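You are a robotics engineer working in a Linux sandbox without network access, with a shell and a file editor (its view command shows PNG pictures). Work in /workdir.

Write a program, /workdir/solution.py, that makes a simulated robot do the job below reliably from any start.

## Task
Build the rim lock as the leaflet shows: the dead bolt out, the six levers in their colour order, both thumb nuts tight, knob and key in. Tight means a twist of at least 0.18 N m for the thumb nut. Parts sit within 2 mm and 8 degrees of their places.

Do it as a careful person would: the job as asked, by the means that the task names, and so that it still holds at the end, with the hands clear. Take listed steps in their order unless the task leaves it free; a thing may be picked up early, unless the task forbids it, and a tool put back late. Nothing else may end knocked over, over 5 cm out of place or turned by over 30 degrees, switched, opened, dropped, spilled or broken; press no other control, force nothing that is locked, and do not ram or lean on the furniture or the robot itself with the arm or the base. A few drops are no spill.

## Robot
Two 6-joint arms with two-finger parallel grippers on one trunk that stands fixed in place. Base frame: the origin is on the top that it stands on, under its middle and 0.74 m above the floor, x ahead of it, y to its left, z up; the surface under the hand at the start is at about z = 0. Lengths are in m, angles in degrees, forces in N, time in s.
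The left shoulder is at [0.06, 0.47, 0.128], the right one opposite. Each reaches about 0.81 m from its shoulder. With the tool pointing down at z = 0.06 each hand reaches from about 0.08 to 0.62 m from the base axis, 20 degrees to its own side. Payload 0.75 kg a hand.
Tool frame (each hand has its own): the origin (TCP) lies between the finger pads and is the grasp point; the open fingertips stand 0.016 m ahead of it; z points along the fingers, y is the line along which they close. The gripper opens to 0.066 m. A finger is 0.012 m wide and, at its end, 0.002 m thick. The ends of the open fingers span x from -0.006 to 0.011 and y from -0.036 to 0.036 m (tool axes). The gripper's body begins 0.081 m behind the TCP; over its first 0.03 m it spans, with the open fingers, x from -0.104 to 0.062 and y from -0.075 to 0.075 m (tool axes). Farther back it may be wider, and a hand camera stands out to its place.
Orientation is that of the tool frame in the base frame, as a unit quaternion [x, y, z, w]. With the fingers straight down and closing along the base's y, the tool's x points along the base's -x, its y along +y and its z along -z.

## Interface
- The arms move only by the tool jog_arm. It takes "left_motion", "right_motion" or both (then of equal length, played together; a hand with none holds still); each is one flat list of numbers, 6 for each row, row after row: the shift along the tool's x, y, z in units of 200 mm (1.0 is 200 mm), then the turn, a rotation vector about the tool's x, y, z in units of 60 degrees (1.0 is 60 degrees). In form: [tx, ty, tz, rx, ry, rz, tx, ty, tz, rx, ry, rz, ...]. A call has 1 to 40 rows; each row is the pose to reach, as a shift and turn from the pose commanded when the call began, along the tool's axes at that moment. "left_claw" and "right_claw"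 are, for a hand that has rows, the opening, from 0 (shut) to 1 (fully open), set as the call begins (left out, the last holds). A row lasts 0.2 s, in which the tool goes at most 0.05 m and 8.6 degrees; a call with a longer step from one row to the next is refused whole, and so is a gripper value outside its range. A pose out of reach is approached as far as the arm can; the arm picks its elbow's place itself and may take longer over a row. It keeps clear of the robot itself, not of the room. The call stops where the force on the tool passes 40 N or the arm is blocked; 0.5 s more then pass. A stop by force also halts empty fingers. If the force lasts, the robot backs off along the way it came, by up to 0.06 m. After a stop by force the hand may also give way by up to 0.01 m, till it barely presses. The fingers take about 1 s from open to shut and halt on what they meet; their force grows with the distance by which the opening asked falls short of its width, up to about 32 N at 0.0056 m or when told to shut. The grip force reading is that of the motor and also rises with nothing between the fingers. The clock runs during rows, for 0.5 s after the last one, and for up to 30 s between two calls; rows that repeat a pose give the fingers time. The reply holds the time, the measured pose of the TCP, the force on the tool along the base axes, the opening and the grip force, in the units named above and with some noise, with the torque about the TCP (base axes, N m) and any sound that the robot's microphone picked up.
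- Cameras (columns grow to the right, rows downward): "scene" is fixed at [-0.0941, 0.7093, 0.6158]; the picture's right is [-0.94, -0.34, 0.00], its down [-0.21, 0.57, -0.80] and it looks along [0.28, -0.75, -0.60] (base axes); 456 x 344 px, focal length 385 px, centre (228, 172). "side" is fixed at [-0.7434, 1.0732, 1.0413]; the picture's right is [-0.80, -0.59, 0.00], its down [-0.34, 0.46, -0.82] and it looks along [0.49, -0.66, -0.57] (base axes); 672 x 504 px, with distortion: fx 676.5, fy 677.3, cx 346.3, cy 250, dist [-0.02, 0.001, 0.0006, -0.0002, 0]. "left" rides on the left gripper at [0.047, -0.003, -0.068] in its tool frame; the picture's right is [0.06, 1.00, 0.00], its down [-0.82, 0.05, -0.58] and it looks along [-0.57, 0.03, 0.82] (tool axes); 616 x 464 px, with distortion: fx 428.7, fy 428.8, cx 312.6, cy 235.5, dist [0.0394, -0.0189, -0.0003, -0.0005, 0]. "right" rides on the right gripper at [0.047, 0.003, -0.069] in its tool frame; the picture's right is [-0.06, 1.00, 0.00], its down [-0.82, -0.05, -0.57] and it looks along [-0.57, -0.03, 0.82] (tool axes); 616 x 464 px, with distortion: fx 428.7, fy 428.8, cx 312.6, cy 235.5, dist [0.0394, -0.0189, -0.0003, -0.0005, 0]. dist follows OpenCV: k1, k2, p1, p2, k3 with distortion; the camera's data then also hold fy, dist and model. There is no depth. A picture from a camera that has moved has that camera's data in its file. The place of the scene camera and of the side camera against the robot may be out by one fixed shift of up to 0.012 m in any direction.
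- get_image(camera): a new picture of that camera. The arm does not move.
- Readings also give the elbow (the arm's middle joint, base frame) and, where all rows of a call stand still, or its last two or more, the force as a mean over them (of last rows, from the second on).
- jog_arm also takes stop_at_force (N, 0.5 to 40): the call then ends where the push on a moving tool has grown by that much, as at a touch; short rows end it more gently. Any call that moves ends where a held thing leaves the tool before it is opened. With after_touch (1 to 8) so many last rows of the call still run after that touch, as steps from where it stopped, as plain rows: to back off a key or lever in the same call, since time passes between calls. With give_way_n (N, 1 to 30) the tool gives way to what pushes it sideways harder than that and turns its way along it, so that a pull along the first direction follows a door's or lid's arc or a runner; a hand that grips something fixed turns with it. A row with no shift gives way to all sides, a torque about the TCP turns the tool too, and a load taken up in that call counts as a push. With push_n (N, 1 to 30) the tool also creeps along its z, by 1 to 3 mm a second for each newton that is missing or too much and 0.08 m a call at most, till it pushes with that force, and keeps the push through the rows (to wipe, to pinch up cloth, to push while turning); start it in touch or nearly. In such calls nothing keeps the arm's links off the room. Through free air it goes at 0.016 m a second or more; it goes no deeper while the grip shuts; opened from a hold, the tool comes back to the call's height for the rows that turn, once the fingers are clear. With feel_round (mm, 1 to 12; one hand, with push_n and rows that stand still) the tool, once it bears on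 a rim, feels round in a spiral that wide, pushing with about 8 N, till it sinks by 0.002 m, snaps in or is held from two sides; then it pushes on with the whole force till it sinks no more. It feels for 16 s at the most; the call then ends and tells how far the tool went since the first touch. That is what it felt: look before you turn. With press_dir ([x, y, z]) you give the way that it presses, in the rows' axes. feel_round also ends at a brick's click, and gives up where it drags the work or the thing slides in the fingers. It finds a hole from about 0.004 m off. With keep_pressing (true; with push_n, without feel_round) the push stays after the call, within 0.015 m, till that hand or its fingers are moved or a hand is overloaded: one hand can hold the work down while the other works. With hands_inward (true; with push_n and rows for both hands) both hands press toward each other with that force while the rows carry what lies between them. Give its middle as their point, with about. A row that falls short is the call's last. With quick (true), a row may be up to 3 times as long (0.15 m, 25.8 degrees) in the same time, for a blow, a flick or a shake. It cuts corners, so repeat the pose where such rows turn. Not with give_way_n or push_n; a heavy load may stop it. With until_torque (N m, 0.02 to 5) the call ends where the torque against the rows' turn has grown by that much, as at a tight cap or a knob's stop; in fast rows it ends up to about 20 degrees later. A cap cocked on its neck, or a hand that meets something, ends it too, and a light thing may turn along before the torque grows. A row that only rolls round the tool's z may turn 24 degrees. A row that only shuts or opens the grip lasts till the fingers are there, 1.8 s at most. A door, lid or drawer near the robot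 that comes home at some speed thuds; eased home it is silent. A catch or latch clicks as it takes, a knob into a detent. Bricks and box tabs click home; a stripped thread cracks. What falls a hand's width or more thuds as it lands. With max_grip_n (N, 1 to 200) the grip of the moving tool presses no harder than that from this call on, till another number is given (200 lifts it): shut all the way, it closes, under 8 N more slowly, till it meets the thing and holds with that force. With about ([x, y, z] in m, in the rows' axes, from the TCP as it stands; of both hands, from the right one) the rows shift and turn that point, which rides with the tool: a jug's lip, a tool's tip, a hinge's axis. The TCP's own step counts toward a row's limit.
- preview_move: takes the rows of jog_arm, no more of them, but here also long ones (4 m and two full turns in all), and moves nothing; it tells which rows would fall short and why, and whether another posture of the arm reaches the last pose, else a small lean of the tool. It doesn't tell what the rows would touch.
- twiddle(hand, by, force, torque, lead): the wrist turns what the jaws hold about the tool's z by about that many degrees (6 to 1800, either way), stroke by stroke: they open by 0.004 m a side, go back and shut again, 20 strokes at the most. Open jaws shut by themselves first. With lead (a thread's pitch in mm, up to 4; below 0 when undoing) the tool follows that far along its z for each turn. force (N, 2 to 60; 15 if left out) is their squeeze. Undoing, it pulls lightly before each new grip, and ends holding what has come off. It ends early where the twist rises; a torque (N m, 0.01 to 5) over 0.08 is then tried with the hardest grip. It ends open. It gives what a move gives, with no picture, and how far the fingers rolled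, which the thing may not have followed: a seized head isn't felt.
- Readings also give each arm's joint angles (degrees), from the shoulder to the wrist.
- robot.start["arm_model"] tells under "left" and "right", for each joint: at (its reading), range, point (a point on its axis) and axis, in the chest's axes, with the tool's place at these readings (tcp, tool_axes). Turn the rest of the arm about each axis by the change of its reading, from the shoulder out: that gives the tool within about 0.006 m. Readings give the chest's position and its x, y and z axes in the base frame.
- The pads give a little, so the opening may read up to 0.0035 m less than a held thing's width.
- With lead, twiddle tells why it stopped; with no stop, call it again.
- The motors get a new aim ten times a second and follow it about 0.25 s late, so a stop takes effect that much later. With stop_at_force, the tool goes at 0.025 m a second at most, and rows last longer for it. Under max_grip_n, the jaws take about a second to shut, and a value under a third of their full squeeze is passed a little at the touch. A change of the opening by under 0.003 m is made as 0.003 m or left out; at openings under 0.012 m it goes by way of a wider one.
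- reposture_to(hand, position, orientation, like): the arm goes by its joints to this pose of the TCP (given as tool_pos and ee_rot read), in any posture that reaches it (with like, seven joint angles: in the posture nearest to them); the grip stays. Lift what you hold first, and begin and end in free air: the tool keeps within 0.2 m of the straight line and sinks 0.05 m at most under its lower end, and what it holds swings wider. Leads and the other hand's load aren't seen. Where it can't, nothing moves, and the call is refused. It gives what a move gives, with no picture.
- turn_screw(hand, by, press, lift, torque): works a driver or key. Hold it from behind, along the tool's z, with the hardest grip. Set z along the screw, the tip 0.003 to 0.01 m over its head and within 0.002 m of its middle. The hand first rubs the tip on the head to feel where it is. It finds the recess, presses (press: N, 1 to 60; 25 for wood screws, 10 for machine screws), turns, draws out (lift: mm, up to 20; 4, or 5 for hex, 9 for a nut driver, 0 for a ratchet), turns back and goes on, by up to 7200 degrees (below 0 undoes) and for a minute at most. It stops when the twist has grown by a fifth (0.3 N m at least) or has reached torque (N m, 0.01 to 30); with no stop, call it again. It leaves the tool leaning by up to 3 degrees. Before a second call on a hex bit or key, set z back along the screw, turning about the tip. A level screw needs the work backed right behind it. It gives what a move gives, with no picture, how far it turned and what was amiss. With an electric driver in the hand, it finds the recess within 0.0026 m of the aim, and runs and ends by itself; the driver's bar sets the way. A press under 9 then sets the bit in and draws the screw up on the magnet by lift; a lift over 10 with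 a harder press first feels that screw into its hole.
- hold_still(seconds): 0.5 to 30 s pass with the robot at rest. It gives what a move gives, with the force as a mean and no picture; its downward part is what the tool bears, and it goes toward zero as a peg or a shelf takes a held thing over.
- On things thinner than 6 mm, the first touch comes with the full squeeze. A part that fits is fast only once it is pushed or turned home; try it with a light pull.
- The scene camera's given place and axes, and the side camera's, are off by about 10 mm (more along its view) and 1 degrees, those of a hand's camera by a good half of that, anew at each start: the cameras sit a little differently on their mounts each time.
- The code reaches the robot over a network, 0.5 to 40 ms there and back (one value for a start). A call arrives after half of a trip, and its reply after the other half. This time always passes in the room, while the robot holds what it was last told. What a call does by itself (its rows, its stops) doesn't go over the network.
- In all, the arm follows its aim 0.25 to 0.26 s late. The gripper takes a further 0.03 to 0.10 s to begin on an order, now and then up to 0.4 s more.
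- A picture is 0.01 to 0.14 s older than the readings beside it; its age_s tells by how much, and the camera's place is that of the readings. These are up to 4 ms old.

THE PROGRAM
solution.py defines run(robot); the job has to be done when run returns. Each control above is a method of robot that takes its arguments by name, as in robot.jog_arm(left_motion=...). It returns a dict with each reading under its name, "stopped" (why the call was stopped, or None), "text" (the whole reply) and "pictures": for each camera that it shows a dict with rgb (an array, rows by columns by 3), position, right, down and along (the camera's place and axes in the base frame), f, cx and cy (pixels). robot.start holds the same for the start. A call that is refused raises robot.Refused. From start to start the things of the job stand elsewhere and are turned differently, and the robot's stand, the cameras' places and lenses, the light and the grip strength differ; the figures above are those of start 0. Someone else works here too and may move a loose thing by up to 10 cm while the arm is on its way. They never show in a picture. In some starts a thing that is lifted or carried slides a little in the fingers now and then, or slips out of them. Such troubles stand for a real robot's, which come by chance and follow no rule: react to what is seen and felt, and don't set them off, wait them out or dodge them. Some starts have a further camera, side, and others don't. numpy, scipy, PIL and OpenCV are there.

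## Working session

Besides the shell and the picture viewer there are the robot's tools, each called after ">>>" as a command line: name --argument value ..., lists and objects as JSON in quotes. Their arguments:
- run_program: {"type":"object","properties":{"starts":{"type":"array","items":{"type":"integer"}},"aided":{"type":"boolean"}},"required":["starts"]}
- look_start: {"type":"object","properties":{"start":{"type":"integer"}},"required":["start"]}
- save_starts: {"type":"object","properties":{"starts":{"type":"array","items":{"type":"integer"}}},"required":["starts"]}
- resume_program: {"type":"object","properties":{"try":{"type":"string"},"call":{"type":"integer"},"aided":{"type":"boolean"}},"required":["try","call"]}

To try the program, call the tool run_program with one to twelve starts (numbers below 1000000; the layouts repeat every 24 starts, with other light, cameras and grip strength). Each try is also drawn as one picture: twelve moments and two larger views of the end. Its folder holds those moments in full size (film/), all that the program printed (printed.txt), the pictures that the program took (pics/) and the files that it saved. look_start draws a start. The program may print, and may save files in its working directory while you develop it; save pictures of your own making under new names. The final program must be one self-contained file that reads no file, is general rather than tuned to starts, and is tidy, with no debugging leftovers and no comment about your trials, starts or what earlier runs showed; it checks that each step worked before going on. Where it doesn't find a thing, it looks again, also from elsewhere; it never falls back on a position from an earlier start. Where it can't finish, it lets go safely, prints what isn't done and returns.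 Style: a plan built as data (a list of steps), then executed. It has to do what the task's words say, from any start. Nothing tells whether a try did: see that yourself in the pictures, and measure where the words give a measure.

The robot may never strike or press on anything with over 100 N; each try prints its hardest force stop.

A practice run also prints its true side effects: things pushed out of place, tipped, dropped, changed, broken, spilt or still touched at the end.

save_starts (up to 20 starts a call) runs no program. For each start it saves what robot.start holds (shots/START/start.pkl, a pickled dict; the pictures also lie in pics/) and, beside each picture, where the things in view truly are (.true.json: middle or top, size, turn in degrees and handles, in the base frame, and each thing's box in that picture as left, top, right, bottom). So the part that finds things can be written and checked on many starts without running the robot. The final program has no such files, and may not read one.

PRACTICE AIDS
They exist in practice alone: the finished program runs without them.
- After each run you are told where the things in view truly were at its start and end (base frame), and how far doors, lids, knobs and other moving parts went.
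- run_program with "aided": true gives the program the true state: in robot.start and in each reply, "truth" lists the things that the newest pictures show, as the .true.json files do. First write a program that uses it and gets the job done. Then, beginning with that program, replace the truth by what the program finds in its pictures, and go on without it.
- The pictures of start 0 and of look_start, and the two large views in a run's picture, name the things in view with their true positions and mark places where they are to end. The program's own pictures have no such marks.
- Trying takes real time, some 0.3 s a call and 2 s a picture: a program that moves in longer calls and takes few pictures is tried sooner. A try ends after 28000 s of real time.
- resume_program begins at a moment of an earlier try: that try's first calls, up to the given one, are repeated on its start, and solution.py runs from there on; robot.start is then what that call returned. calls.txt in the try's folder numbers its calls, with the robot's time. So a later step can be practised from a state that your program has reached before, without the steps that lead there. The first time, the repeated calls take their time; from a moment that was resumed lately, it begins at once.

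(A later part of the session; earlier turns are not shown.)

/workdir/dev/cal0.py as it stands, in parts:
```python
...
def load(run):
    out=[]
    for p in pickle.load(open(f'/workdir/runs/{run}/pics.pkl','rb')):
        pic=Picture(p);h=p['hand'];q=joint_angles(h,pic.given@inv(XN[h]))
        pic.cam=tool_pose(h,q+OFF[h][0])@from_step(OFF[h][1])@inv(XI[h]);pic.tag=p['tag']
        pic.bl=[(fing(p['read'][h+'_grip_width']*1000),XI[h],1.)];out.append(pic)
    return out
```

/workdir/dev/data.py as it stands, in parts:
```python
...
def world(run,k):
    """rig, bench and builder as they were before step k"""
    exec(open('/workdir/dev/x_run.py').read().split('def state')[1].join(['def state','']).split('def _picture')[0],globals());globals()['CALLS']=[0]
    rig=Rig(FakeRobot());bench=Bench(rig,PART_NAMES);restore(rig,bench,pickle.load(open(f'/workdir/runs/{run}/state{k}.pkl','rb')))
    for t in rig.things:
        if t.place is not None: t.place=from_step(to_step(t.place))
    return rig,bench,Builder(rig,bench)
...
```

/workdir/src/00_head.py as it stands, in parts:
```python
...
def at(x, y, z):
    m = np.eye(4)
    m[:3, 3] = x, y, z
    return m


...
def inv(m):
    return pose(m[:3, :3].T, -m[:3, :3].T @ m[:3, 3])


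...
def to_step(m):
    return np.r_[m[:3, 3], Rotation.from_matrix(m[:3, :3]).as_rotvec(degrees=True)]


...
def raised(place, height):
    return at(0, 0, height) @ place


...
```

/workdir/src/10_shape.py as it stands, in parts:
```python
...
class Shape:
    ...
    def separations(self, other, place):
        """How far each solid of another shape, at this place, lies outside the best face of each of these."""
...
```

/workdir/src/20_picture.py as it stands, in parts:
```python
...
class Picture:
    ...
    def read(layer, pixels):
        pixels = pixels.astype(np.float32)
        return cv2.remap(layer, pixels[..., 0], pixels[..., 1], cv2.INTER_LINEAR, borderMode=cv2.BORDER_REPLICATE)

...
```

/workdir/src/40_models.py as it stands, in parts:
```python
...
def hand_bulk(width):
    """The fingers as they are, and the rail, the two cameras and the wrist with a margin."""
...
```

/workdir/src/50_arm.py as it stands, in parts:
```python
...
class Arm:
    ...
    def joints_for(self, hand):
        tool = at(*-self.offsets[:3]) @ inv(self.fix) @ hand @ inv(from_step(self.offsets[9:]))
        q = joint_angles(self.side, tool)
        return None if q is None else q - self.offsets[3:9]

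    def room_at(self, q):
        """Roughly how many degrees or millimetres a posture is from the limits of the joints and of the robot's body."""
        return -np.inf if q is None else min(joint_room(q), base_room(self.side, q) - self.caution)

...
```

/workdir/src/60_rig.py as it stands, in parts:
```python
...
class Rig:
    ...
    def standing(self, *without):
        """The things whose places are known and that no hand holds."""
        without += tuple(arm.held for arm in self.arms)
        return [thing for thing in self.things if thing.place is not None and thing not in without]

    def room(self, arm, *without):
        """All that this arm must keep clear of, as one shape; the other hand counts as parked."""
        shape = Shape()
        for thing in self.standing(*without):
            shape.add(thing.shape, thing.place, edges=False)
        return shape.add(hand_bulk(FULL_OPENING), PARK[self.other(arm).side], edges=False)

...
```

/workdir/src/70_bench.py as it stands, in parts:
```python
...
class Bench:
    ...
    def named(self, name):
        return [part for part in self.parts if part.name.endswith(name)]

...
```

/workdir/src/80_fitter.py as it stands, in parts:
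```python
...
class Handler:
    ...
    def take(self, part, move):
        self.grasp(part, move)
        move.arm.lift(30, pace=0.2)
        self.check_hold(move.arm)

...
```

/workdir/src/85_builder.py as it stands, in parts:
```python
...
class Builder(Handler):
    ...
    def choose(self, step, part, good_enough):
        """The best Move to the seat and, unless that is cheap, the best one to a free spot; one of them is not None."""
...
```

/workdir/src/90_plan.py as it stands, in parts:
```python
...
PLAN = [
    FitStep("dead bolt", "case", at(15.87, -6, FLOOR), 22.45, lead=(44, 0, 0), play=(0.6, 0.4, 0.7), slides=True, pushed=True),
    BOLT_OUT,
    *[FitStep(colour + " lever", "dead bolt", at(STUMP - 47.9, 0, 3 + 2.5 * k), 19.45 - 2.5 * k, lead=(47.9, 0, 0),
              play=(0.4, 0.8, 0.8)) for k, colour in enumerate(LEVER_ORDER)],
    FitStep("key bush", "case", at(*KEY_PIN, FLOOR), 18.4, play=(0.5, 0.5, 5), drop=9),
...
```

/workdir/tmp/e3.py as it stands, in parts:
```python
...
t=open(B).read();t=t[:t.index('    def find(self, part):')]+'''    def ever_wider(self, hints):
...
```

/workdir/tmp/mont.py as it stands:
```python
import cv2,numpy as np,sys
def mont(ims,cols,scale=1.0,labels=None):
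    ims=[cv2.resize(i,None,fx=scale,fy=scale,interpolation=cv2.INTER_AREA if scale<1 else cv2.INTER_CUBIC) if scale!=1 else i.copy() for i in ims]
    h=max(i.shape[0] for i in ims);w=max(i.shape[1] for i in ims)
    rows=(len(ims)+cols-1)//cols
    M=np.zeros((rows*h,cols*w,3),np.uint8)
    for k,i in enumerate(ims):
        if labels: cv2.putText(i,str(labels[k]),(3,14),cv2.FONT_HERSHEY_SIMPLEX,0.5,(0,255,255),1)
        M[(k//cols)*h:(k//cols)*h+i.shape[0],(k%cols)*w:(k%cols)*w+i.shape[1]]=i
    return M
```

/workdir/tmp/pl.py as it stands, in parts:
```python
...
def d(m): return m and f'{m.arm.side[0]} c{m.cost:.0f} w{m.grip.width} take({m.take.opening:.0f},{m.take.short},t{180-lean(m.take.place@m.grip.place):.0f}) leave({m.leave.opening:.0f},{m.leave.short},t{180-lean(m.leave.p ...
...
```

```bash
cd /workdir && cat src/40_models.py; cat runs/025_start22/log.txt | tail -40
```

```text
# ---------------------------------------------------------------- the robot's shapes

@functools.lru_cache(maxsize=None)
def fingers_shape(width):
    shape = Shape()
    for sign in (1, -1):
        def side(points):
            return (np.array(points, float) + [0, width / 2, 0]) * [1, sign, 1]
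        root = [(16.38, 4.49, -25), (16.78, 19.81, -25), (-16.09, 19.81, -25), (-16.09, 3.94, -25)]
        tip = [(8.55, 0, 16.42), (8.55, 1.51, 16.49), (-1.36, 1.51, 16.3), (-1.36, -0.11, 16.3)]
        finger = Shape().loft(side([root, tip])[:, ::sign], solid=False)
        finger.edges = finger.edges[finger.edges[:, :2, 2].max(axis=1) > -25]
        shape.add(finger.mark(side([(6.83, 4.2, -25), (2.25, 1.78, -1.1), (-6.32, 4.13, -25)]), (0, -sign, 0)))
    return shape


@functools.lru_cache(maxsize=None)
def fingers_bulk(width, cuts=(0, 61)):
    """Both fingers and their carriages; each finger is cut in pieces at these distances from its tip."""
    shape = Shape()
    for sign in (1, -1):
        rings = [[(x, y, FINGER_TIP - s) for x in (-1.4 - 0.36 * s, 8.6 + 0.2 * s) for y in (0.1 * s, 1.5 + 0.446 * s)]
                 for s in cuts]
        pieces = [a + b for a, b in zip(rings, rings[1:])] + [list(itertools.product((-26, 26), (5, 33), (-30, -81)))]
        shape.corners += [(np.array(piece) + [0, width / 2, 0]) * [1, sign, 1] for piece in pieces]
    return shape


@functools.lru_cache(maxsize=None)
def hand_bulk(width):
    """The fingers as they are, and the rail, the two cameras and the wrist with a margin."""
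    shape = Shape().add(fingers_bulk(width, (0, 4, 9, 16, 26, 40, 61)))
    shape.corners.append(np.array([(a * x, b * y, z) for x, y, back in ((27, 78, -100), (39, 36, -118))
                                   for a, b, z in itertools.product((-1, 1), (-1, 1), (back, -77))], float))
    shape.bulk(30, 68, -16, 16, -96, -64).prism(circle(0, 0, 44, 12), -230, -112)
    shape.corners.append(np.array([(x, y, z) for x, z in ((-112, -88), (-122, -115), (-70, -145), (-35, -140), (-35, -105))
                                   for y in (-32, 32)], float))
    return shape


def stand_bulk():
    """The table top, the robot's leaning pole and the bases of its arms."""
    shape = Shape().bulk(-900, 900, -900, 900, -50, 0).rod(0, 0, 52, 0, 38)
    for rings in ((0, 38, 45), (-5, 102, 33)), ((0, 90, 23), (-190, 700, 23)):
        shape.loft([np.c_[circle(x, 0, radius, 12), np.full(12, z)] for x, z, radius in rings])
    for x, y, _ in SHOULDER.values():
        shape.rod(x, y, 102, 0, 10).rod(x, y, 66, 0, 78).rod(x, y, 54, 78, 200).bulk(x - 210, x, y - 50, y + 50, 0, 62)
    return shape


# ---------------------------------------------------------------- the shapes of the lock and its boards

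def jig_shape():
    """The plate and the brackets between which the case lies with a little play, in the case's axes."""
    s = Shape().prism(rectangle(-92.1, 92.1, -58.1, 58.1, 2), -32, PLATE)
    for a, b in itertools.product((-1, 1), repeat=2):
        s.prism(circle(82 * a, 47 * b, 4.33, 6, 30), PLATE, -22.3, solid=False)
        end = 40 if a == b == 1 else 30
        bracket = np.array([(69.1, 53.1), (45.9, 53.1), (45.9, 46.3), (62.3, 46.3), (62.3, end), (69.1, end)])
        s.prism((bracket * [a, b])[::a * b], PLATE, -16.6, solid=False)
        s.bulk(46 * a, 69 * a, 46.4 * b, 53 * b, PLATE, -16.7).bulk(62.4 * a, 69 * a, end * b, 46.4 * b, PLATE, -16.7)
    return s


def case_shape():
    """The case, with the origin in the middle of the top of its walls."""
    s, plate, floor = Shape(), PLATE, FLOOR
    inside = [(62, -17.4), (58.9, -17.4), (58.9, -42.9), (-58.9, -42.9), (-58.9, 42.9), (58.9, 42.9), (58.9, 38.4)]
    s.prism(np.vstack([[(62, 38.4)], rectangle(-62.05, 62.05, -46.05, 46.05, 2.5), inside]), floor, 0, solid=False)
    for x0, x1, y0, y1 in ((-61, 61, 43, 46), (-61, 61, -46, -43), (-62, -59, -43, 43), (59, 62, -43, -17.5),
                           (59, 62, 38.5, 43)):
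        s.bulk(x0, x1, y0, y1, plate, 0)
    s.bulk(-61, 62, -45, 45, plate, floor).box(58.9, 62.05, 5.4, 17.65, floor, 0)
    s.mark([(62, -17.4, floor), (62, 5.4, floor)]).mark([(62, 17.65, floor), (62, 38.4, floor)])
    s.mark(np.c_[circle(*FOLLOWER_HOLE, 6.43)[[*range(24), 0]], np.full(25, floor)])
    for stud in STUDS:
        s.rod(*stud, 5.07, floor, 0).lathe(*stud, [(2.22, 0), (2.22, 11), (1.6, 12)])
    s.rod(*PIVOT, 1.75, floor, 0).rod(*KEY_PIN, 1.57, floor, -4.1).box(-51.15, -47.5, 20.9, 35.1, floor, -3.5)
    cradle = [(-7.8, floor), (7.8, floor), (7.8, -9.2), (5, -9.2), (5, -14.9), (-5, -14.9), (-5, -9.2), (-7.8, -9.2)]
    for x in (-19.5, -43.05):
        s.prism(np.array(cradle), x - 2.4, x + 2.4, place=at(0, 28, 0) @ rz(90) @ rx(90), solid=False)
        s.bulk(x - 2.4, x + 2.4, 20.2, 35.8, floor, -14.9)
    return s


def dead_bolt_shape():
    plate = np.array([(22.3, 11), (-59.75, 11), (-59.75, -11), (-16.55, -11), (-14.8, -6.1), (-7.9, -6.1), (-6.3, -11),
                      (22.3, -11)])
    s = Shape().prism(plate, 0, 3, solid=False).bulk(-59.7, 22.3, -6, 11, 0, 3)
    s.edges = s.edges[s.edges[:, :2, 0].min(axis=1) < 22]
    s.prism(rectangle(-52.95, -34.55, -3.1, 3.1, 2), 0, 3, hole=True).box(22.3, 59.75, -10.7, 10.7, 0, 17.5)
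    return s.lathe(STUMP, 0, [(2.1, 3), (2.1, 20.55), (1.2, 21.55)])


def lever_shape():
    """A lever without its belly and gate, which differ from one to the next."""
    nose, top = rectangle(0, 57.9, -12, 12, 2.5), LEVER_THICKNESS
    tail = [(6, 12), (-6.5, 8.5), (-8, 6.7), (-8, -6.7), (-6.5, -8.5), (6, -12), (20.9, -12), (42, -12)]
    s = Shape().prism(np.vstack([nose[:5], tail, nose[15:]]), 0, top, solid=False).rod(0, 0, 3.27, 0, top, hole=True)
    s.edges = s.edges[(s.edges[:, :2, 0].min(axis=1) < 20) | (s.edges[:, :2, 0].max(axis=1) > 43)]
    s.bulk(6, 57, -11.9, 11.9, 0, top).bulk(-7, 6, -8.4, 8.4, 0, top)
    cuts = [[(20.9, -12), (20.9, -7.45), (29.9, -7.45)]]
    cuts += [[(a, 3.8), (b, 3.8), (b, -3.8), (a, -3.8)] for a, b in ((38.5, 33.2), (45.5, 50.6))]
    for cut in cuts:
        s.mark([(x, y, top) for x, y in cut]).mark([(x, y, 0) for x, y in cut], (0, 0, -1))
    return s.mark([(7, -12, top), (7, 12, top)]).mark([(29.9, -7.45, top), (29.9, 12, top)])


def ring_shape(outer, inner, z0, z1):
    return Shape().rod(0, 0, outer, z0, z1).rod(0, 0, inner, z0, z1, hole=True)


def latch_shape():
    frame = np.array([(-44.7, 0), (27, 0), (27, 17.5), (9.1, 17.5), (9.1, 6), (-38.95, 6), (-38.95, 16.8), (-44.7, 16.8)])
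    s = Shape().prism(frame, -13, 13, place=rx(90), solid=False).box(-38.95, 3, -8.9, 8.9, 0, 6, hole=True)
    s.bulk(-44.7, -39, -13, 13, 0, 16.8).bulk(9.1, 27, -13, 13, 0, 17.5).bulk(3, 9.1, -13, 13, 0, 6)
    s.bulk(-39, 3, 8.9, 13, 0, 6).bulk(-39, 3, -13, -8.9, 0, 6)
    return s.prism(np.array([(27, 0), (44.7, 0), (44.7, 1.7), (31.5, 17.8), (27, 17.8)]), -10, 10, place=rx(90))


def follower_shape():
    s = Shape().rod(0, 0, 8.25, 0, 21.8).rod(0, 0, 6.1, -2.4, 0).box(-3.7, 3.7, -3.7, 3.7, -2.4, 21.8, hole=True)
    return s.box(-15.55, -4.3, -7.05, 7.05, 0, 9)


def cover_shape():
    top = COVER_THICKNESS
    arc = circle(-1.95, -30.1, 3.92, 18, -60)[:16]
    s = Shape().prism(rectangle(-62, 62, -46.2, 46.2, 3.5), top - 0.05, top, solid=False).bulk(-61, 61, -45, 45, 0, top)
    for hole in (np.vstack([arc, [(-3.85, -42.65), (-0.05, -42.65)]]), *(circle(*stud, 2.7) for stud in STUDS)):
        s.mark(np.c_[np.vstack([hole, hole[:1]]), np.full(len(hole) + 1, top)])
    s.lathe(*FOLLOWER_HOLE, [(14, top), (14, 14), (13, 15)])
    return s.lathe(*FOLLOWER_HOLE, [(5, 14), (6.27, 15)], hole=True)


def nut_shape():
    return Shape().rod(0, 0, 12.45, 3.5, 12.25).rod(0, 0, 6.9, 0, 3.5).rod(0, 0, 2.87, 0, 12.25, hole=True)


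def key_shape():
    upright = rz(90) @ rx(90)
    s = Shape().rod(0, 0, 3.38, 0, 38.6).box(-1.5, 1.5, -11.6, -2, 0.3, 8.9)
    s.prism(rectangle(-13.9, 13.9, 38.6, 60.4, 8.95), -2.05, 2.05, place=upright)
    return s.rod(0, 52.5, 3.4, -2.05, 2.05, hole=True, place=upright)


def knob_shape():
    s = Shape().lathe(0, 0, [(18.7, 50.7), (19.9, 54.3), (19.9, 61.65), (17, 65.7), (8, 67.5)])
    return s.box(-3.34, 3.34, -3.34, 3.34, 0, 34.8).lathe(0, 0, [(8.8, 34.8), (7.1, 50.7)])


def spring_shape():
    return Shape(vague=3.0).rod(0, 0, 4.4, -15, 15, place=ry(90))


def board_shape(length, width):
    """A board on the table, with the origin in the middle of its top."""
    return Shape().box(-length / 2, length / 2, -width / 2, width / 2, -BOARD_HEIGHT, 0)


def parts_board_shape():
    s = board_shape(219, 199.3).add(ring_shape(10.9, 5.25, 0, 36.3), at(-70.2, 62, 0))
    s.add(ring_shape(9.75, 6.6, 0, 4.4), at(73.9, 0, 0))
    for x, y in itertools.product((60, 82), (-62.4, -49.6)):
        s.box(x - 2, x + 2, y - 1.5, y + 1.5, 0, 4.4)
    return s


def holder_shapes():
    """What the parts lie on, for the parts board, the lever board and the cover block."""
    parts = Shape().box(-68, 11, -8, 8, 0, 8).box(-84, -76, -62, -50, 0, 8).box(12, 20, -62, -50, 0, 8).rod(61.8, 62, 4, 0, 8)
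    levers = Shape()
    for home in LEVER_HOMES:
        levers.add(Shape().box(-6, 56, -7, 7, -8, 0).rod(0, 0, 2.5, 0, 3), home)
    return parts, levers, Shape().box(-45, -35, -34, 34, 0, 10).box(35, 45, -34, 34, 0, 10)


def strip_shape():
    s = board_shape(190, 60)
    for x in (-60, 0, 60):
        s.rod(x, 0, 2, 0, 4)
    return s


def leaflet_shape(height=297):
    """The leaflet on its easel, with the origin in the middle of its lower edge."""
    face = rx(60)
    corners = apply(face, [(-210, height, 0), (-210, 0, 0), (210, 0, 0), (210, height, 0)])
    s = Shape().mark(corners, face[:3, 2])
    s.corners.append(np.vstack([corners, [(-210, 200, 0), (210, 200, 0)]]))
    return s


FINGER_TIP, PAD_MIDDLE = 16.4, 3.6  # in the hand's z and x
CASE_HEIGHT, FLOOR, PLATE, BOARD_HEIGHT = 33.5, -22.45, -26.65, 12.0
PIVOT, KEY_PIN, FOLLOWER_HOLE, STUDS = (-34, -6), (-2.05, -29.6), (8, 28), ((47, -33), (-48, -33))
STUMP, LEVER_THICKNESS, COVER_THICKNESS = -1.85, 2.5, 2.5
LEVER_HOMES = [at(x, y, 8) for x in (19.9, -77.8) for y in (57.8, 0, -57.8)]


[76 p31] move ('right', np.float64(8.2), 22.9, 2, 19.9, 3, 30, 30)
[76 p31] - None
[80 p32] key bush 0.77 72 [-0.32 -1.55 -1.89 -0.06 -0.03 -0.04]
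[85 p32] before grip [-0.73 -1.06 -0.39  0.06 -0.08 -0.1 ] 2 [ 1.8 -3.5  5.3]
[87 p32] after grip [-0.71 -0.33 -0.37 -0.18 -0.01  0.23] 12.7
[88 p32] SNAG there is no free way for the right hand
[92 p33] in hand 0.86 0.87 0.86 50 [-0.16 -0.15 -0.5   0.01 -0.39  0.04]
[92 p33] set down [235.   -45.15   1.45   9.4    9.46 -89.98] 12.0 0 18.4
[92 p33] SNAG there is no free way for the right hand
[96 p34] in hand 0.88 0.9 0.88 50 [ 0.14  0.03 -0.28  0.12 -2.14  0.03]
[96 p34] set down [235.   -45.15   1.45   9.41   9.43 -89.77] 12.0 0 20.54
[96 p34] SNAG there is no free way for the right hand
[99 p35] in hand 0.89 0.9 0.89 50 [ 0.13 -0.01 -0.33 -0.   -2.02 -0.04]
[99 p35] set down [265.15  -0.     1.45  -0.01  12.    -0.14] 12.0 0 22.56
[99 p35] SNAG there is no free way for the right hand
[102 p36] in hand 0.9 0.9 0.9 51 [ 0.1  -0.   -0.31 -0.07 -1.75 -0.09]
[102 p36] set down [265.15  -0.     1.45  -0.03  12.    -0.26] 12.0 0 24.31
[102 p36] SNAG there is no free way for the right hand
[105 p37] in hand 0.89 0.9 0.89 51 [ 0.06 -0.   -0.2  -0.13 -1.05 -0.09]
[105 p37] set down [265.15  -0.     1.45  -0.05  12.    -0.48] 12.0 1.5 25.36
[105 p37] SNAG there is no free way for the right hand
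[108 p38] in hand 0.89 0.9 0.89 51 [ 0.07 -0.01 -0.2  -0.07 -0.9  -0.1 ]
[108 p38] set down [265.15  -0.     1.45  -0.06  12.    -0.57] 12.0 1.5 26.26
[108 p38] SNAG there is no free way for the right hand
[111 p39] in hand 0.89 0.89 0.89 51 [ 0.07 -0.01 -0.16  0.12 -0.42  0.08]
[111 p39] set down [265.15  -0.     1.45  -0.04  12.    -0.38] 12.0 1.5 26.68
[111 p39] SNAG there is no free way for the right hand
Traceback (most recent call last):
  File "solution.py", line 2361, in run
    b.carry_out(step)
    ~~~~~~~~~~~^^^^^^
  File "solution.py", line 2206, in carry_out
    raise Lost(f"the {step.name} could not be fitted")
<run_path>.Lost: the key bush could not be fitted

[115 p40] in hand 0.89 0.89 0.89 51 [ 0.06 -0.02 -0.13  0.21 -0.21  0.22]
[115 p40] set down [265.15  -0.     1.45  -0.01  12.    -0.05] 12.0 1.5 26.89
[117 p41] in hand 0.89 0.89 0.89 50 [ 0.02 -0.01 -0.07  0.14 -0.25  0.09]
[117 p41] set down [265.15  -0.     1.45   0.02  12.     0.16] 12.0 1.5 27.14
cpu 47.947156305 real 234.09242796897888
```

```bash
cd /workdir && cat dev/data.py; cat tmp/pl.py; cat tmp/pl2.py; ls runs/025_start22; head -30 runs/025_start22/log.txt; ls runs | tail -60; nproc; free -g
```

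```text
exec(open('/workdir/dev/lib.py').read())
_D={}
def run11(s):
    if s not in _D: _D[s]=pickle.load(open(f'/workdir/runs/011_start{s}/pics.pkl','rb'))
    return _D[s]
def raw(p,gain=None):
    im=p['rgb'][:,:,::-1].astype(float)
    if gain is None: gain=min(3,235/np.percentile(im,99))
    return np.clip(im*gain,0,255).astype(np.uint8)
def crop(p,c,half,scale=3,gain=None):
    pic=Picture(p);u=pic.project(apply(inv(p['cam']),np.array(c,float)))
    h=half*pic.focal[0]/np.linalg.norm(p['cam'][:3,3]-c)
    s=scale
    M=np.array([[s/(2*h),0,-(u[0]-h)*s/(2*h)],[0,s/(2*h),-(u[1]-h)*s/(2*h)]])
    im=cv2.warpAffine(p['rgb'][:,:,::-1].copy(),M,(s,s),flags=cv2.INTER_CUBIC).astype(float)
    if gain is None: gain=min(3,235/np.percentile(im,99))
    return np.clip(im*gain,0,255).astype(np.uint8)
def truth(s):
    T={}
    for p in run11(s)['pics']:
        for t in p['truth'] or []:
            L=T.setdefault(t['name'],[]);c=np.array(t['centre'])*1000
            if all(np.linalg.norm(c-o['c'])>8 for o in L): L.append(dict(t,c=c))
    return T
def aimed(p,T):
    L=T[p['tag']];cam=p['cam']
    return min(L,key=lambda t:np.linalg.norm(t['c']-cam[:3,3]))
def views_of(s,idx,place,shape,extra=(),reach=24,cov=spread(3,3,3,1.5,1.5,1.5)):
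    V=[]
    for i in idx:
        p=run11(s)['pics'][i];pic=Picture(p);bl=[(fingers_bulk(p['width']),inv(p['Y']),1.5)]+[(sh,inv(p['cam'])@M,m) for sh,M,m in extra]
        M=inv(p['cam'])@place
        c=[pic.fit(shape,m,cov,bl,reach=8) for _,m in pic.slide(shape,M,reach,bl,3)]
        if not c: continue
        f=max(c,key=lambda f:f.score);V.append([pic,f.place,bl,p])
    return V
def show(V,sh,name='tmp/a.png',cols=4,w=450,h=330):
    cv2.imwrite(name,fitmont([overlay(v[0],[(sh,v[1])],4,'auto',blockers=v[2]) for v in V],cols,w,h))
def worlds(V,ref):
    for v in V: print(to_step(inv(ref)@v[3]['cam']@v[1]).round(1))
def learn_world(make,par,sets,fixed=(),widths=(5,4,3,2,1.4,1,1,.8,.8),sig=3.,level=.3,reach=24,extra=()):
    """sets: (start, indices, world place); one pose per set, small corrections per view"""
    par=dict(par);p0=dict(par);names=[k for k in par if k not in fixed];n=len(names)
    W=[M.copy() for _,_,M in sets];V=[]
    for k,(s,idx,M) in enumerate(sets):
        for v in views_of(s,idx,M,make(par),reach=reach,extra=extra,cov=spread(2,2,2,1,1,1)):
            V.append(v+[k,v[3]['cam']])
    cs=np.array([.4,.4,.4,.15,.15,.15])
    for width in widths:
        sh=make(par);alt=[make({**par,k:par[k]+.01}) for k in names]
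        N=n+6*len(W)+6*len(V);H=np.zeros((N,N));g=np.zeros(N);sc=[]
        H[:n,:n]=np.eye(n)/sig**2;g[:n]=[(p0[k]-par[k])/sig**2 for k in names]
        for k,M in enumerate(W):
            w=np.array([20,20,20,level,level,10.])**-2 if lean(sets[k][2])%180<1 or lean(sets[k][2])>179 else np.array([20,20,20,10,10,10.])**-2
            a=n+6*k;H[a:a+6,a:a+6]+=np.diag(w);g[a:a+6]-=w*to_step(inv(sets[k][2])@M)
        for j,v in enumerate(V):
            pic,M,bl,p,k,cam=v
            i,a=pic.visible(sh,M,bl);b0=n+6*len(W)+6*j
            e=to_step(inv(W[k])@cam@M);A=np.zeros((6,N));A[:,b0:b0+6]=np.eye(6);A[:,n+6*k:n+6*k+6]=-np.eye(6)
            C=carry(inv(M));I=np.linalg.inv(C@np.diag(cs**2)@C.T);H+=A.T@I@A;g-=A.T@I@e
            if len(i)<8: sc.append(0);continue
            X,px,nr=pic.outline(sh,M,i,a);off,sure=pic.edges_near(px,nr,2.5*width+1)
            Wt=sure/(1+(off/width)**2)**2;b=Wt.argmax(1);r=np.arange(len(i));w=Wt[r,b]/(0.25+0.03*np.bincount(i)[i]);o=off[r,b]
            sc.append(np.mean(sure[r,b]*np.exp(-.5*(o/.9)**2)))
            J=np.zeros((len(i),N));J[:,b0:b0+6]=pic.rates(M,X,nr)
            for c,s in enumerate(alt): J[:,c]=np.sum((pic.project(apply(M,s.points(i,a)))-px)*nr,1)/.01
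            H+=J.T@(J*w[:,None]);g+=J.T@(w*o)
        d=np.linalg.solve(H,g)
        for k,x in zip(names,d): par[k]+=x
        for k in range(len(W)): W[k]=W[k]@from_step(d[n+6*k:n+6*k+6])
        for j,v in enumerate(V): v[1]=v[1]@from_step(d[n+6*len(W)+6*j:][:6])
    sd=np.sqrt(np.diag(np.linalg.inv(H)))
    print(' '.join(f'{k}={par[k]:.2f}'+(f'(±{s:.1f})' if s>.15 else '') for k,s in zip(names,sd)));print('scores',np.round(sc,2))
    for M,(s,_,M0) in zip(W,sets): print(' set',s,(M[:3,3]-M0[:3,3]).round(1),to_step(inv(M0)@M)[3:].round(1))
    return par,V,W
class FakeRobot:
    class Refused(Exception): pass
    def __init__(s,start=0): s.start=pickle.load(open(f'/workdir/shots/{start}/start.pkl','rb'))
def load(run,s):
    """a rig and its views as recorded"""
    D=pickle.load(open(glob.glob(f'/workdir/runs/{run:03d}_start{s}/pics.pkl')[0],'rb'));rig=Rig(FakeRobot());views=[]
    for a in rig.arms: a.__dict__.update(D['arms'][a.side])
    for k,p in enumerate(D['pics']):
        a=rig.arms[p['side']=='right'];a.q,a.width=p['q'],p['width'];v=View(p,a);v.number=k;v.shot=p;views.append(v)
    return rig,views,D
def truth_of(D):
    T={}
    for p in D['pics']:
        for t in p['truth'] or []:
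            L=T.setdefault(t['name'],[]);c=np.array(t['centre'])*1000
            if all(np.linalg.norm(c-o['c'])>8 for o in L): L.append(dict(t,c=c))
    return T
NAMES=['dead bolt']+[c+' lever' for c in LEVER_TINTS]+['key bush','packing washer','latch','latch spring','follower','cover','thumb nut','thumb nut','key','knob']
TRUE={'thumb nut':'thumb nut','key bush':'key bush','follower':'knob follower','knob':'door knob'}
def bench13(s):
    rig,V,D=load(13,s);n=[v.arm.side for v in V].index('right');S=V[:9]+V[n:n+9];B=Bench(rig,NAMES);P=pickle.load(open(f'/workdir/tmp/bench{s}.pkl','rb'))
    for i,t in enumerate(rig.things): t.place=P['things'][i]
    for a,o,g in zip(rig.arms,P['off'],P['grey']): a.offsets=o;B.grey[a]=g
    return B,S,V,D

class load:
    """pictures of a run: load('022_start0')[k]"""
    def __init__(s,name):
        s.dir=sorted(glob.glob(f'/workdir/runs/{name}*'),key=len)[0];s.D=pickle.load(open(s.dir+'/pics.pkl','rb'));s.pics=s.D['pics']
        s.files=sorted([f for f in glob.glob(s.dir+'/pics/*.png')],key=lambda f:int(os.path.basename(f).split('_')[0]))
        s.files=[f for f in s.files if not os.path.basename(f).startswith('000_')]
    def __getitem__(s,k):
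        p=s.pics[k]
        if p['rgb'] is None:
            for f in s.files:
                if f.endswith(p['side']+'.png') and np.allclose(json.load(open(f[:-3]+'json'))['position'],p['position'],atol=2e-5) and abs(json.load(open(f[:-3]+'json')).get('age_s',0)-p['age_s'])<1e-6:
                    p['rgb']=cv2.imread(f)[:,:,::-1].copy();break
        return p
class FakeRobot:
    Refused=Exception
    def __init__(s): s.start=pickle.load(open('/workdir/shots/0/start.pkl','rb'))
def world(run,k):
    """rig, bench and builder as they were before step k"""
    exec(open('/workdir/dev/x_run.py').read().split('def state')[1].join(['def state','']).split('def _picture')[0],globals());globals()['CALLS']=[0]
    rig=Rig(FakeRobot());bench=Bench(rig,PART_NAMES);restore(rig,bench,pickle.load(open(f'/workdir/runs/{run}/state{k}.pkl','rb')))
    for t in rig.things:
        if t.place is not None: t.place=from_step(to_step(t.place))
    return rig,bench,Builder(rig,bench)
class OldView(View):
    def __init__(s,p,rig):
        Picture.__init__(s,p);s.arm=rig.arms[p['side']=='right'];s.q=p['q'];s.width=round(p['width'],1);s.fix=np.eye(4);s._cam=p['cam']
    @property
    def camera(s): return s.fix@s._cam
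exec(open('/workdir/dev/data.py').read())
import time
def d(m): return m and f'{m.arm.side[0]} c{m.cost:.0f} w{m.grip.width} take({m.take.opening:.0f},{m.take.short},t{180-lean(m.take.place@m.grip.place):.0f}) leave({m.leave.opening:.0f},{m.leave.short},t{180-lean(m.leave.place@m.grip.place):.0f},l{lean(m.leave.place):.0f})'
def lay(part,x,y,yaw,R,z=0):
    T=rz(yaw)@R@at(*-part.kind.middle);return at(x,y,z-apply(T,part.shape.hull)[:,2].min())@T
def test(run,k,name,place,tag=''):
    rig,bench,b=world(run,k);step=[s for s in PLAN if s.name==name][0];part=bench.named(name)[0]
    if place is not None: part.place=place(part);part.cov=np.eye(6);bench.bed(part)
    t=time.time();pl=Planner(rig,bench,part)
    try: m,a=b.choose(step,part,12)
    except Snag: m=a=None
    t1=time.time();r=a and pl.put_aside(a.arm,a.grip)
    print(name,tag,len(pl.free_spots),f'{t1-t:.1f}s {time.time()-t1:.1f}s | direct',d(m),'| aside',d(a),r and (round(lean(r.place)),r.place[:2,3].round(),bool(lean(r.place)>a.grip.topple+1 and pl.handy(r.place))),flush=True)
if __name__=='__main__':
  test('022_start4',7,'key bush',lambda p:from_step([267.09,-340.51,5.27,4.94,122.13,130.91]))
  test('022_start6',11,'follower',lambda p:from_step([173.39,-362.5,8.78,7.53,-127.19,126.65]))
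  test('022_start0',11,'follower',None);test('022_start16',9,'latch',None)
  for name,k,R,tag in (('red lever',1,np.eye(4),'flat'),('red lever',1,rx(180),'flipped'),('latch',9,rx(180),'flipped'),('latch',9,rx(90),'side'),('dead bolt',0,rx(180),'flipped'),('dead bolt',0,rx(-90),'side'),('packing washer',8,np.eye(4),''),('key',13,ry(90),'lying'),('key',13,ry(-90),'lying'),('thumb nut',13,rx(180),'flipped'),('follower',11,rx(180),'flipped'),('cover',12,np.eye(4),''),('latch spring',10,np.eye(4),'')):
    for yaw in (10,130,250): test('022_start0',k,name,lambda p:lay(p,300,-10,yaw,R),f'{tag} {yaw}')
exec(open('/workdir/tmp/pl.py').read().split("if __name__")[0])
def why(pl,arm,g,H):
    room=pl.rooms[arm];own=[t.name for t in pl.rig.standing(pl.part) for c in t.shape.corners]+['other']*30;hb=hand_bulk(g.width+5)
    S=np.maximum(room.separations(hb,H),hb.separations(room,inv(H)).T);i,j=np.unravel_index(S.argmin(),S.shape)
    return f'{S.min():.1f} {own[i]}/{j}'
def dbg(run,k,name,place,sel=lambda g:True):
    rig,bench,b=world(run,k);part=bench.named(name)[0];part.place=place(part);part.cov=np.eye(6);bench.bed(part);pl=Planner(rig,bench,part);print(name,len(part.kind.grips))
    for g in part.kind.grips:
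      if not sel(g): continue
      hs=[part.place@tw@g.place for tw in part.kind.twins];hs=sorted(hs,key=lambda H:-lean(H))[:2]
      if lean(hs[0])<122: continue
      for arm in rig.arms:
        r=pl.resting_places(g);lv=pl.leave(arm,g,r,7)
        print('  ',arm.side,'pitch',round(g.pitch),g.place[:3,3].round(),[(round(180-lean(H)),round(float(arm.room_at(arm.joints_for(H))),0) if arm.joints_for(H) is not None else None,why(pl,arm,g,H)) for H in hs],'leave',lv and (round(float(lv.cost),1),round(lean(lv.place)),lv.short))
if __name__=='__main__':
  dbg('022_start4',7,'key bush',lambda p:from_step([267.09,-340.51,5.27,4.94,122.13,130.91]),lambda g:20<abs(g.pitch)<75)
  dbg('022_start0',1,'red lever',lambda p:lay(p,300,-10,10,rx(180)),lambda g:g.cost==3)
  dbg('022_start0',13,'key',lambda p:lay(p,300,-10,10,ry(90)))
calls.txt
film.png
log.txt
pics.pkl
printed.txt
solution.py
state8.pkl
texts.txt
   call 1 reposture_to None 
case [112.62   9.41  33.5    0.     0.    89.85]
jig [112.62   9.41  33.5    0.     0.    89.85]
leaflet [-131.62   43.14    0.      0.      0.     94.33]
parts board [208.1  249.52  12.     0.     0.   102.76]
lever board [ 204.53 -245.91   12.      0.      0.     79.03]
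cover block [  13.92 -196.83   12.      0.      0.     81.98]
peg strip [ 13.25 233.58  12.    -0.    -0.   -90.13]
dead bolt [270.47 227.65  20.     0.     0.   102.76]
red lever [ 208.31 -226.37   20.      0.      0.     79.03]
white lever [ 246.47 -333.28   20.      0.      0.     79.03]
blue lever [ 151.57 -215.38   20.      0.      0.     79.03]
black lever [ 189.73 -322.29   20.      0.      0.     79.03]
green lever [ 265.06 -237.36   20.      0.      0.     79.03]
purple lever [ 132.98 -311.29   20.      0.      0.     79.03]
key bush [-82.92 -21.41   0.01   0.39   1.     4.6 ]
packing washer [133.99 296.11  20.     0.     0.   102.76]
latch [215.65 216.17  20.     0.     0.   102.76]
latch spring [247.04 331.13  16.5    0.     0.   102.76]
follower [ 61.23 277.09   2.55  -0.34  -0.82 138.3 ]
cover [  13.92 -196.83   22.      0.      0.     81.98]
thumb nut [240.15  82.77  -0.03  -0.14   0.01   0.42]
thumb nut [-69.2  188.87   0.1    0.18   0.85  -1.92]
key [148.78 230.76  12.     0.     0.   102.76]
knob [-38.86 272.46   0.6    0.62  -0.04  18.83]
holders [208.1  249.52  12.     0.     0.   102.76]
holders [ 204.53 -245.91   12.      0.      0.     79.03]
holders [  13.92 -196.83   12.      0.      0.     81.98]
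==== step 8 key bush call 69 cpu 30 real 155
[74 p30] inspect key bush 1 False False
003_start0
004_start0
005_start0
006_start0
007_start0
007_start1
008_start0
009_start0
010_start0
010_start101
010_start202
010_start303
011_start0
011_start12
011_start13
011_start20
011_start8
012_start1
013_start1
013_start12
013_start13
013_start16
013_start17
013_start19
013_start20
013_start22
013_start23
013_start4
013_start6
013_start9
014_start0
015_start0
016_start0
017_start0
018_start0
019_start0
020_start0
021_start0
022_start0
022_start1
022_start13
022_start16
022_start4
022_start6
023_start16
023_start4
024_start16
024_start3
025_start1
025_start13
025_start16
025_start22
025_start6
025_start8
2
               total        used        free      shared  buff/cache   available
Mem:               3           0           3           0           0           3
Swap:              0           0           0
```

```bash
cd /workdir && cat dev/lib.py | head -30; cat > tmp/e22.py <<'E'
exec(open('/workdir/tmp/pl.py').read().split("if __name__")[0])
rig,bench,b=world('025_start22',8);step=PLAN[8];part=bench.named('key bush')[0]
D=load('025_start22')
for k in (31,32,33):
    p=D.pics[k];print(k,p['side'],p['q'],[to_step(pl) for n,pl in p['places'] if n=='key bush'])
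part.place=[pl for n,pl in D.pics[32]['places'] if n=='key bush'][0]
m,a=b.choose(step,part,12);print(d(m))
arm=m.arm;H=raised(m.take.place,2)@m.grip.place;room=rig.room(arm,part);hb=hand_bulk(13)
own=[t.name for t in rig.standing(part) for c in t.shape.corners]+['other']*30
def why(H):
    S=np.maximum(room.separations(hb,H),hb.separations(room,inv(H)).T);i,j=np.unravel_index(S.argmin(),S.shape)
    return f'{S.min():.1f} {own[i]}{i}/{j}'
print(H.round(2))
for h in range(0,200,15): print(h,why(raised(H,h)),'|',why(H@at(0,0,-h)),arm.room_at(arm.joints_for(raised(H,h))))
E
python3 tmp/e22.py
```

```text
import glob,pickle,json,sys,os
for _f in sorted(glob.glob('/workdir/src/[0-9]*.py')):
    exec(compile(open(_f).read(),_f,'exec'))
sys.path.insert(0,'/workdir/tmp')
from mont import mont
np.set_printoptions(precision=2,suppress=True,linewidth=220)
def overlay(pic,items,scale=2,crop=None,gain=None,blockers=()):
    im=pic.rgb[:,:,::-1]
    if gain is None: gain=min(3,235/np.percentile(im,98))
    im=np.clip(im*gain,0,255).astype(np.uint8)
    im=cv2.resize(im,None,fx=scale,fy=scale,interpolation=cv2.INTER_CUBIC)
    allp=[]
    for k,(sh,M) in enumerate(items):
        i,a=pic.visible(sh,M,blockers)
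        if not len(i): continue
        _,px,_=pic.outline(sh,M,i,a); allp.append(px)
        for u in px: cv2.circle(im,tuple(np.round(((u+.5)*scale-.5)*16).astype(int)),12,[(0,0,255),(0,255,0),(255,0,255),(255,255,0)][k%4],-1,cv2.LINE_AA,4)
    if crop=='auto' and allp:
        a=np.vstack(allp); crop=(max(0,a[:,0].min()-15),max(0,a[:,1].min()-15),a[:,0].max()+15,a[:,1].max()+15)
    if crop is not None and crop!='auto':
        x0,y0,x1,y1=[int(c*scale) for c in crop]; im=im[y0:y1,x0:x1]
    return im
def fitmont(ims,cols,w,h,labels=None):
    out=[]
    for i in ims:
        s=min(w/i.shape[1],h/i.shape[0]); out.append(cv2.resize(i,None,fx=s,fy=s,interpolation=cv2.INTER_AREA if s<1 else cv2.INTER_CUBIC))
    return mont(out,cols,1,labels)
def learn(make,par,views,fixed=(),widths=(4,3,2,1.4,1,1,.8,.8),sig=3.,posecov=None,verbose=True):
    """views: list of [pic, place, blockers]; refines shape parameters and poses together"""
    par=dict(par);p0=dict(par);names=[k for k in par if k not in fixed]
31 right [117.29  -2.71 110.15  -6.02  58.47  34.3 ] [array([-82.92, -21.41,   0.01,   0.39,   1.  ,   4.6 ])]
32 right [ 113.24   11.98  117.56  -26.29   23.78 -130.19] [array([-82.63, -19.76,   0.  ,   0.  ,   0.  ,   0.52])]
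33 right [ 112.13   10.1   111.47  -19.7    30.88 -139.81] [array([-82.94, -21.31,  -1.89,  -0.06,  -0.03,   0.48])]
r c8 w13.9 take(23,2,t30) leave(20,3,t30,l0)
[[ -0.01   1.    -0.   -82.54]
 [  0.87   0.01   0.5  -29.83]
 [  0.5    0.    -0.87  17.24]
 [  0.     0.     0.     1.  ]]
0 0.6 stand1/6 | 0.6 stand1/6 14.597153998763957
15 7.3 stand2/6 | 7.9 leaflet37/14 16.852047935898035
30 8.9 stand2/6 | 14.0 leaflet37/14 19.2009271095325
45 10.5 stand2/6 | 20.1 leaflet37/14 21.624587808286897
60 12.3 stand2/6 | 26.1 leaflet37/14 24.10776971675904
75 10.6 stand3/15 | 32.2 leaflet37/14 26.638337641169997
90 6.3 stand3/15 | 36.8 stand3/15 29.206695999612613
105 2.0 stand3/15 | 39.5 stand3/15 31.551678952846288
120 -2.3 stand3/15 | 45.7 stand3/15 30.28246788695344
135 -6.3 stand3/15 | 51.9 stand3/15 29.136672981770573
150 -9.5 stand3/15 | 58.0 stand3/15 28.09352345665198
165 -12.7 stand3/15 | 64.2 stand3/15 27.136033149929688
180 -15.9 stand3/15 | 70.3 stand3/15 26.250145513460126
195 -19.2 stand3/15 | 76.5 stand3/15 25.42407507529157
```

View /workdir/runs/025_start22/film.png

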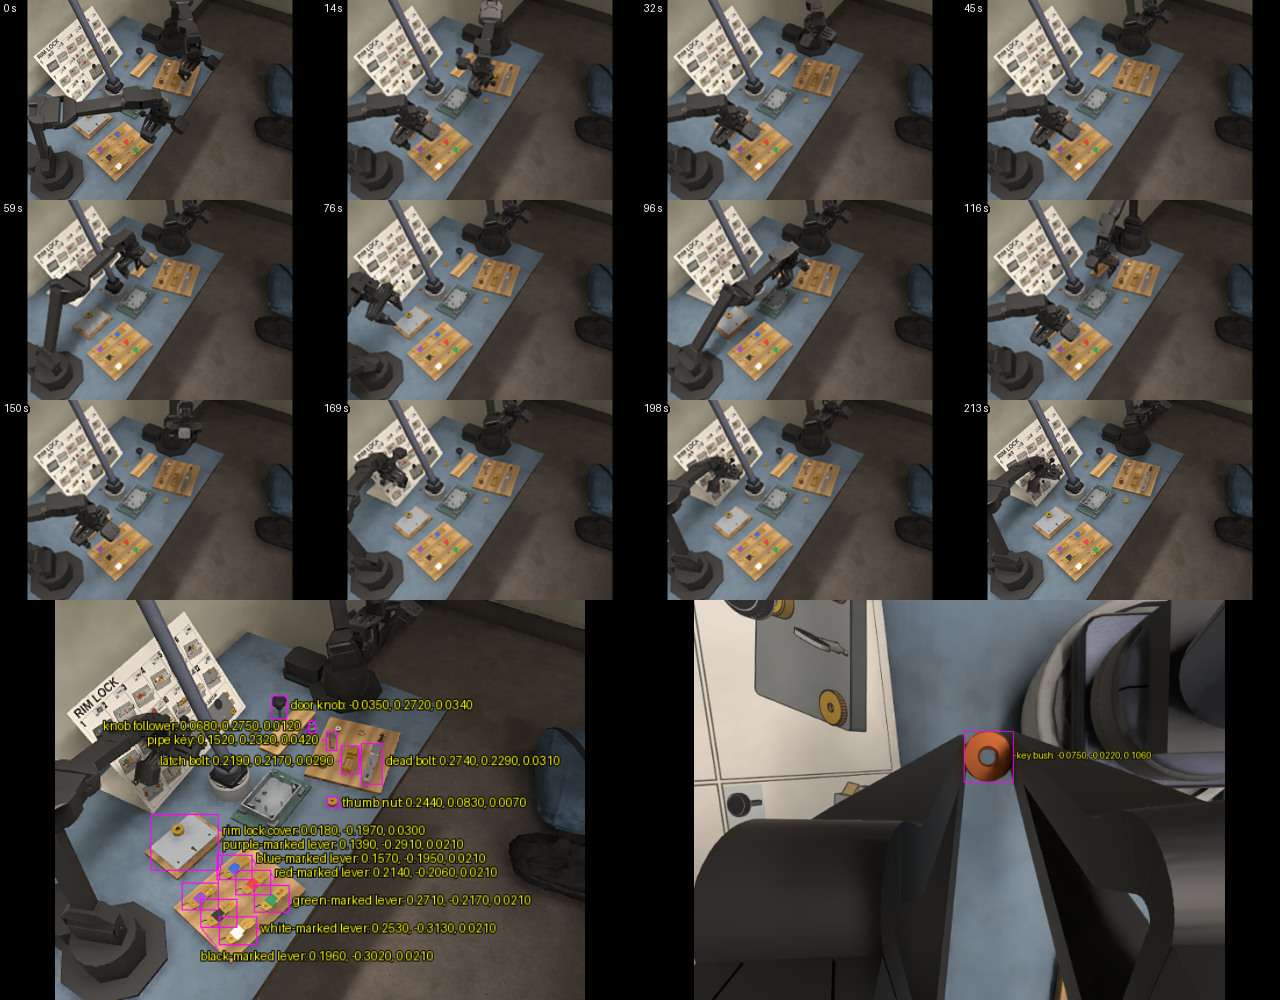

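```bash
cd /workdir && sed -n '/==== step 13/,/==== step 14/p' runs/025_start8/log.txt | grep -v '  lower' | cut -c1-170
```

```text
==== step 13 follower call 152 cpu 54 real 297
[154 p41] inspect follower 1 False False
[157 p42] inspect follower 2 0.55 [ 231.01 -239.59   18.84   13.56 -119.43    7.41]
[157 p42] move None
[157 p42] aside ('right', np.float64(26.8), 30.5, 0, 22.5, 0, 10, 22)
[161 p43] follower 0.69 141 [ 1.49 -0.12  0.06 -0.23 -0.18 -0.  ]
[164 p43] before grip [-0.63  0.69 -0.29 -0.21 -0.59  0.3 ] 0 [-1.6 -1.4  0.5]
[166 p43] after grip [-0.25 -0.35 -0.27  0.04 -0.52  0.15] 14.8
[168 p44] in hand 0.6 0.6 0.6 110 [-1.29 -0.1   1.09  0.15 -1.54 -0.2 ]
[168 p44] set down [318.05 -53.06  15.57  98.82 -41.14 102.48] 88.0 0 24.05
[179 p45] inspect follower 1 False False
[182 p46] inspect follower 2 0.59 [327.05 -61.64  18.72 128.87 -51.74  75.72]
[182 p46] move None
[182 p46] aside ('right', np.float64(26.4), 30.5, 0, 22.5, 0, 19, 12)
[187 p47] follower 0.65 185 [ 1.    0.22 -0.08  0.12 -0.44  0.02]
[191 p47] before grip [-0.78 -0.87 -0.52 -0.04  0.01  0.18] 0 [ 1.3  0.7 -1.1]
[193 p47] after grip [-0.73 -1.11 -0.63  0.06  0.03  0.18] 14.8
[195 p48] in hand 0.74 0.73 0.74 123 [ 0.33  0.02 -0.38  0.5  -0.59  0.34]
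[195 p48] set down [331.92 -53.03  15.61  34.02 -83.27  36.06] 88.0 0 12.56
[204 p49] inspect follower 1 False False
[207 p50] inspect follower 2 0.56 [ 323.65  -61.01   18.69   46.32 -112.8    27.06]
[207 p50] move None
[207 p50] aside ('right', np.float64(26.2), 30.5, 0, 22.5, 0, 20, 12)
[211 p51] follower 0.61 183 [ 1.   -0.19 -0.35 -0.01  0.04  0.01]
[215 p51] before grip [ 0.61 -0.63  0.67  0.42  1.03 -0.2 ] 0 [ 0.5  1.6 -0.5]
[217 p51] after grip [ 1.34  0.47  0.58  0.21  1.19 -0.19] 14.8
[219 p52] in hand 0.73 0.73 0.73 119 [ 0.18  0.09  0.02 -0.28 -0.56  0.36]
[219 p52] set down [331.95 -53.06  15.55  34.45 -83.03  35.57] 88.0 0 11.36
[228 p53] inspect follower 1 False False
[231 p54] inspect follower 2 0.54 [ 324.73  -60.93   18.76   46.87 -112.62   27.43]
[231 p54] move None
[231 p54] aside ('right', np.float64(26.2), 30.5, 0, 22.5, 0, 20, 12)
[235 p55] follower 0.61 185 [ 1.09 -0.18 -0.18 -0.02 -0.1  -0.02]
[238 p55] before grip [-0.98  0.83 -0.26 -0.18  0.51 -0.16] 0 [ 1.4  2.8 -1.1]
[240 p55] after grip [-2.7   1.38 -0.11 -0.33  0.06 -0.1 ] 15.0
[242 p56] in hand 0.77 0.77 0.77 126 [ 0.38 -0.17 -0.14 -0.15 -0.34 -0.67]
[242 p56] set down [331.97 -53.08  15.6   34.74 -82.87  35.25] 88.0 0 12.28
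[251 p57] inspect follower 1 False False
[254 p58] inspect follower 2 0.52 [330.38 -52.54  15.99  35.15 -85.25  34.81]
[254 p58] move None
[254 p58] aside ('right', np.float64(7.2), 30.5, 0, 22.5, 0, 50, 32)
[259 p59] follower 0.74 201 [ 0.27 -0.56  0.18 -0.14  0.01  0.11]
[263 p59] before grip [ 0.03 -0.54  0.53  0.26  0.26 -0.06] 0 [-0.3 -1.1  1.9]
[265 p59] after grip [-0.22  0.51  0.54 -0.03  0.18  0.07] 15.0
[267 p60] in hand 0.7 0.69 0.7 106 [-0.54 -0.04 -0.23 -0.59  0.    0.33]
[267 p60] set down [322.74 -57.65   3.23   9.42  -3.81 133.77] 8.0 0 31.82
[276 p60] SNAG the follower does not come to lie well
[281 p61] inspect follower 1 False False
[284 p62] inspect follower 2 0.68 [322.5  -58.08   3.21  -0.69  -0.09 134.71]
[284 p62] move ('right', np.float64(0.4), 30.5, 0, 22.5, 0, 0, 0)
[284 p62] - None
[288 p63] follower 0.73 225 [ 0.12 -0.16  0.62 -0.24  0.    0.09]
[292 p63] before grip [-0.65 -0.13  0.02  0.17  0.19 -0.12] 0 [0.7 0.4 0. ]
[294 p63] after grip [-1.72 -0.05  0.15  0.18 -0.1  -0.17] 14.6
[298 p64] in hand 0.84 0.84 0.84 142 [ 0.02 -0.06 -0.28 -0.13  0.21  0.42]
[298 p64] case 0.6 605 [-0.25 -0.05  0.23  0.07 -0.13  0.17]
[298 p64] latch 0.63 341 [-0.02  0.14  0.02  0.06  0.03  0.35]
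[301 p64] over [  0.75  -0.64 -19.28  -0.05   0.11   0.2 ] 0 22
[315 p65] case 0.62 652 [-0.37  0.27 -0.17 -0.   -0.05  0.29]
[315 p65] follower 0.84 198 [ 0.34  0.21 -0.04 -0.35 -0.16 -0.2 ]
[315 p65] seated [ 0.32  0.28 -0.05 -0.35 -0.16 -0.2 ] 0.96
  truth knob follower [0.211, -0.013, 0.021] -90.0 0
==== step 14 latch call 315 cpu 102 real 563
```

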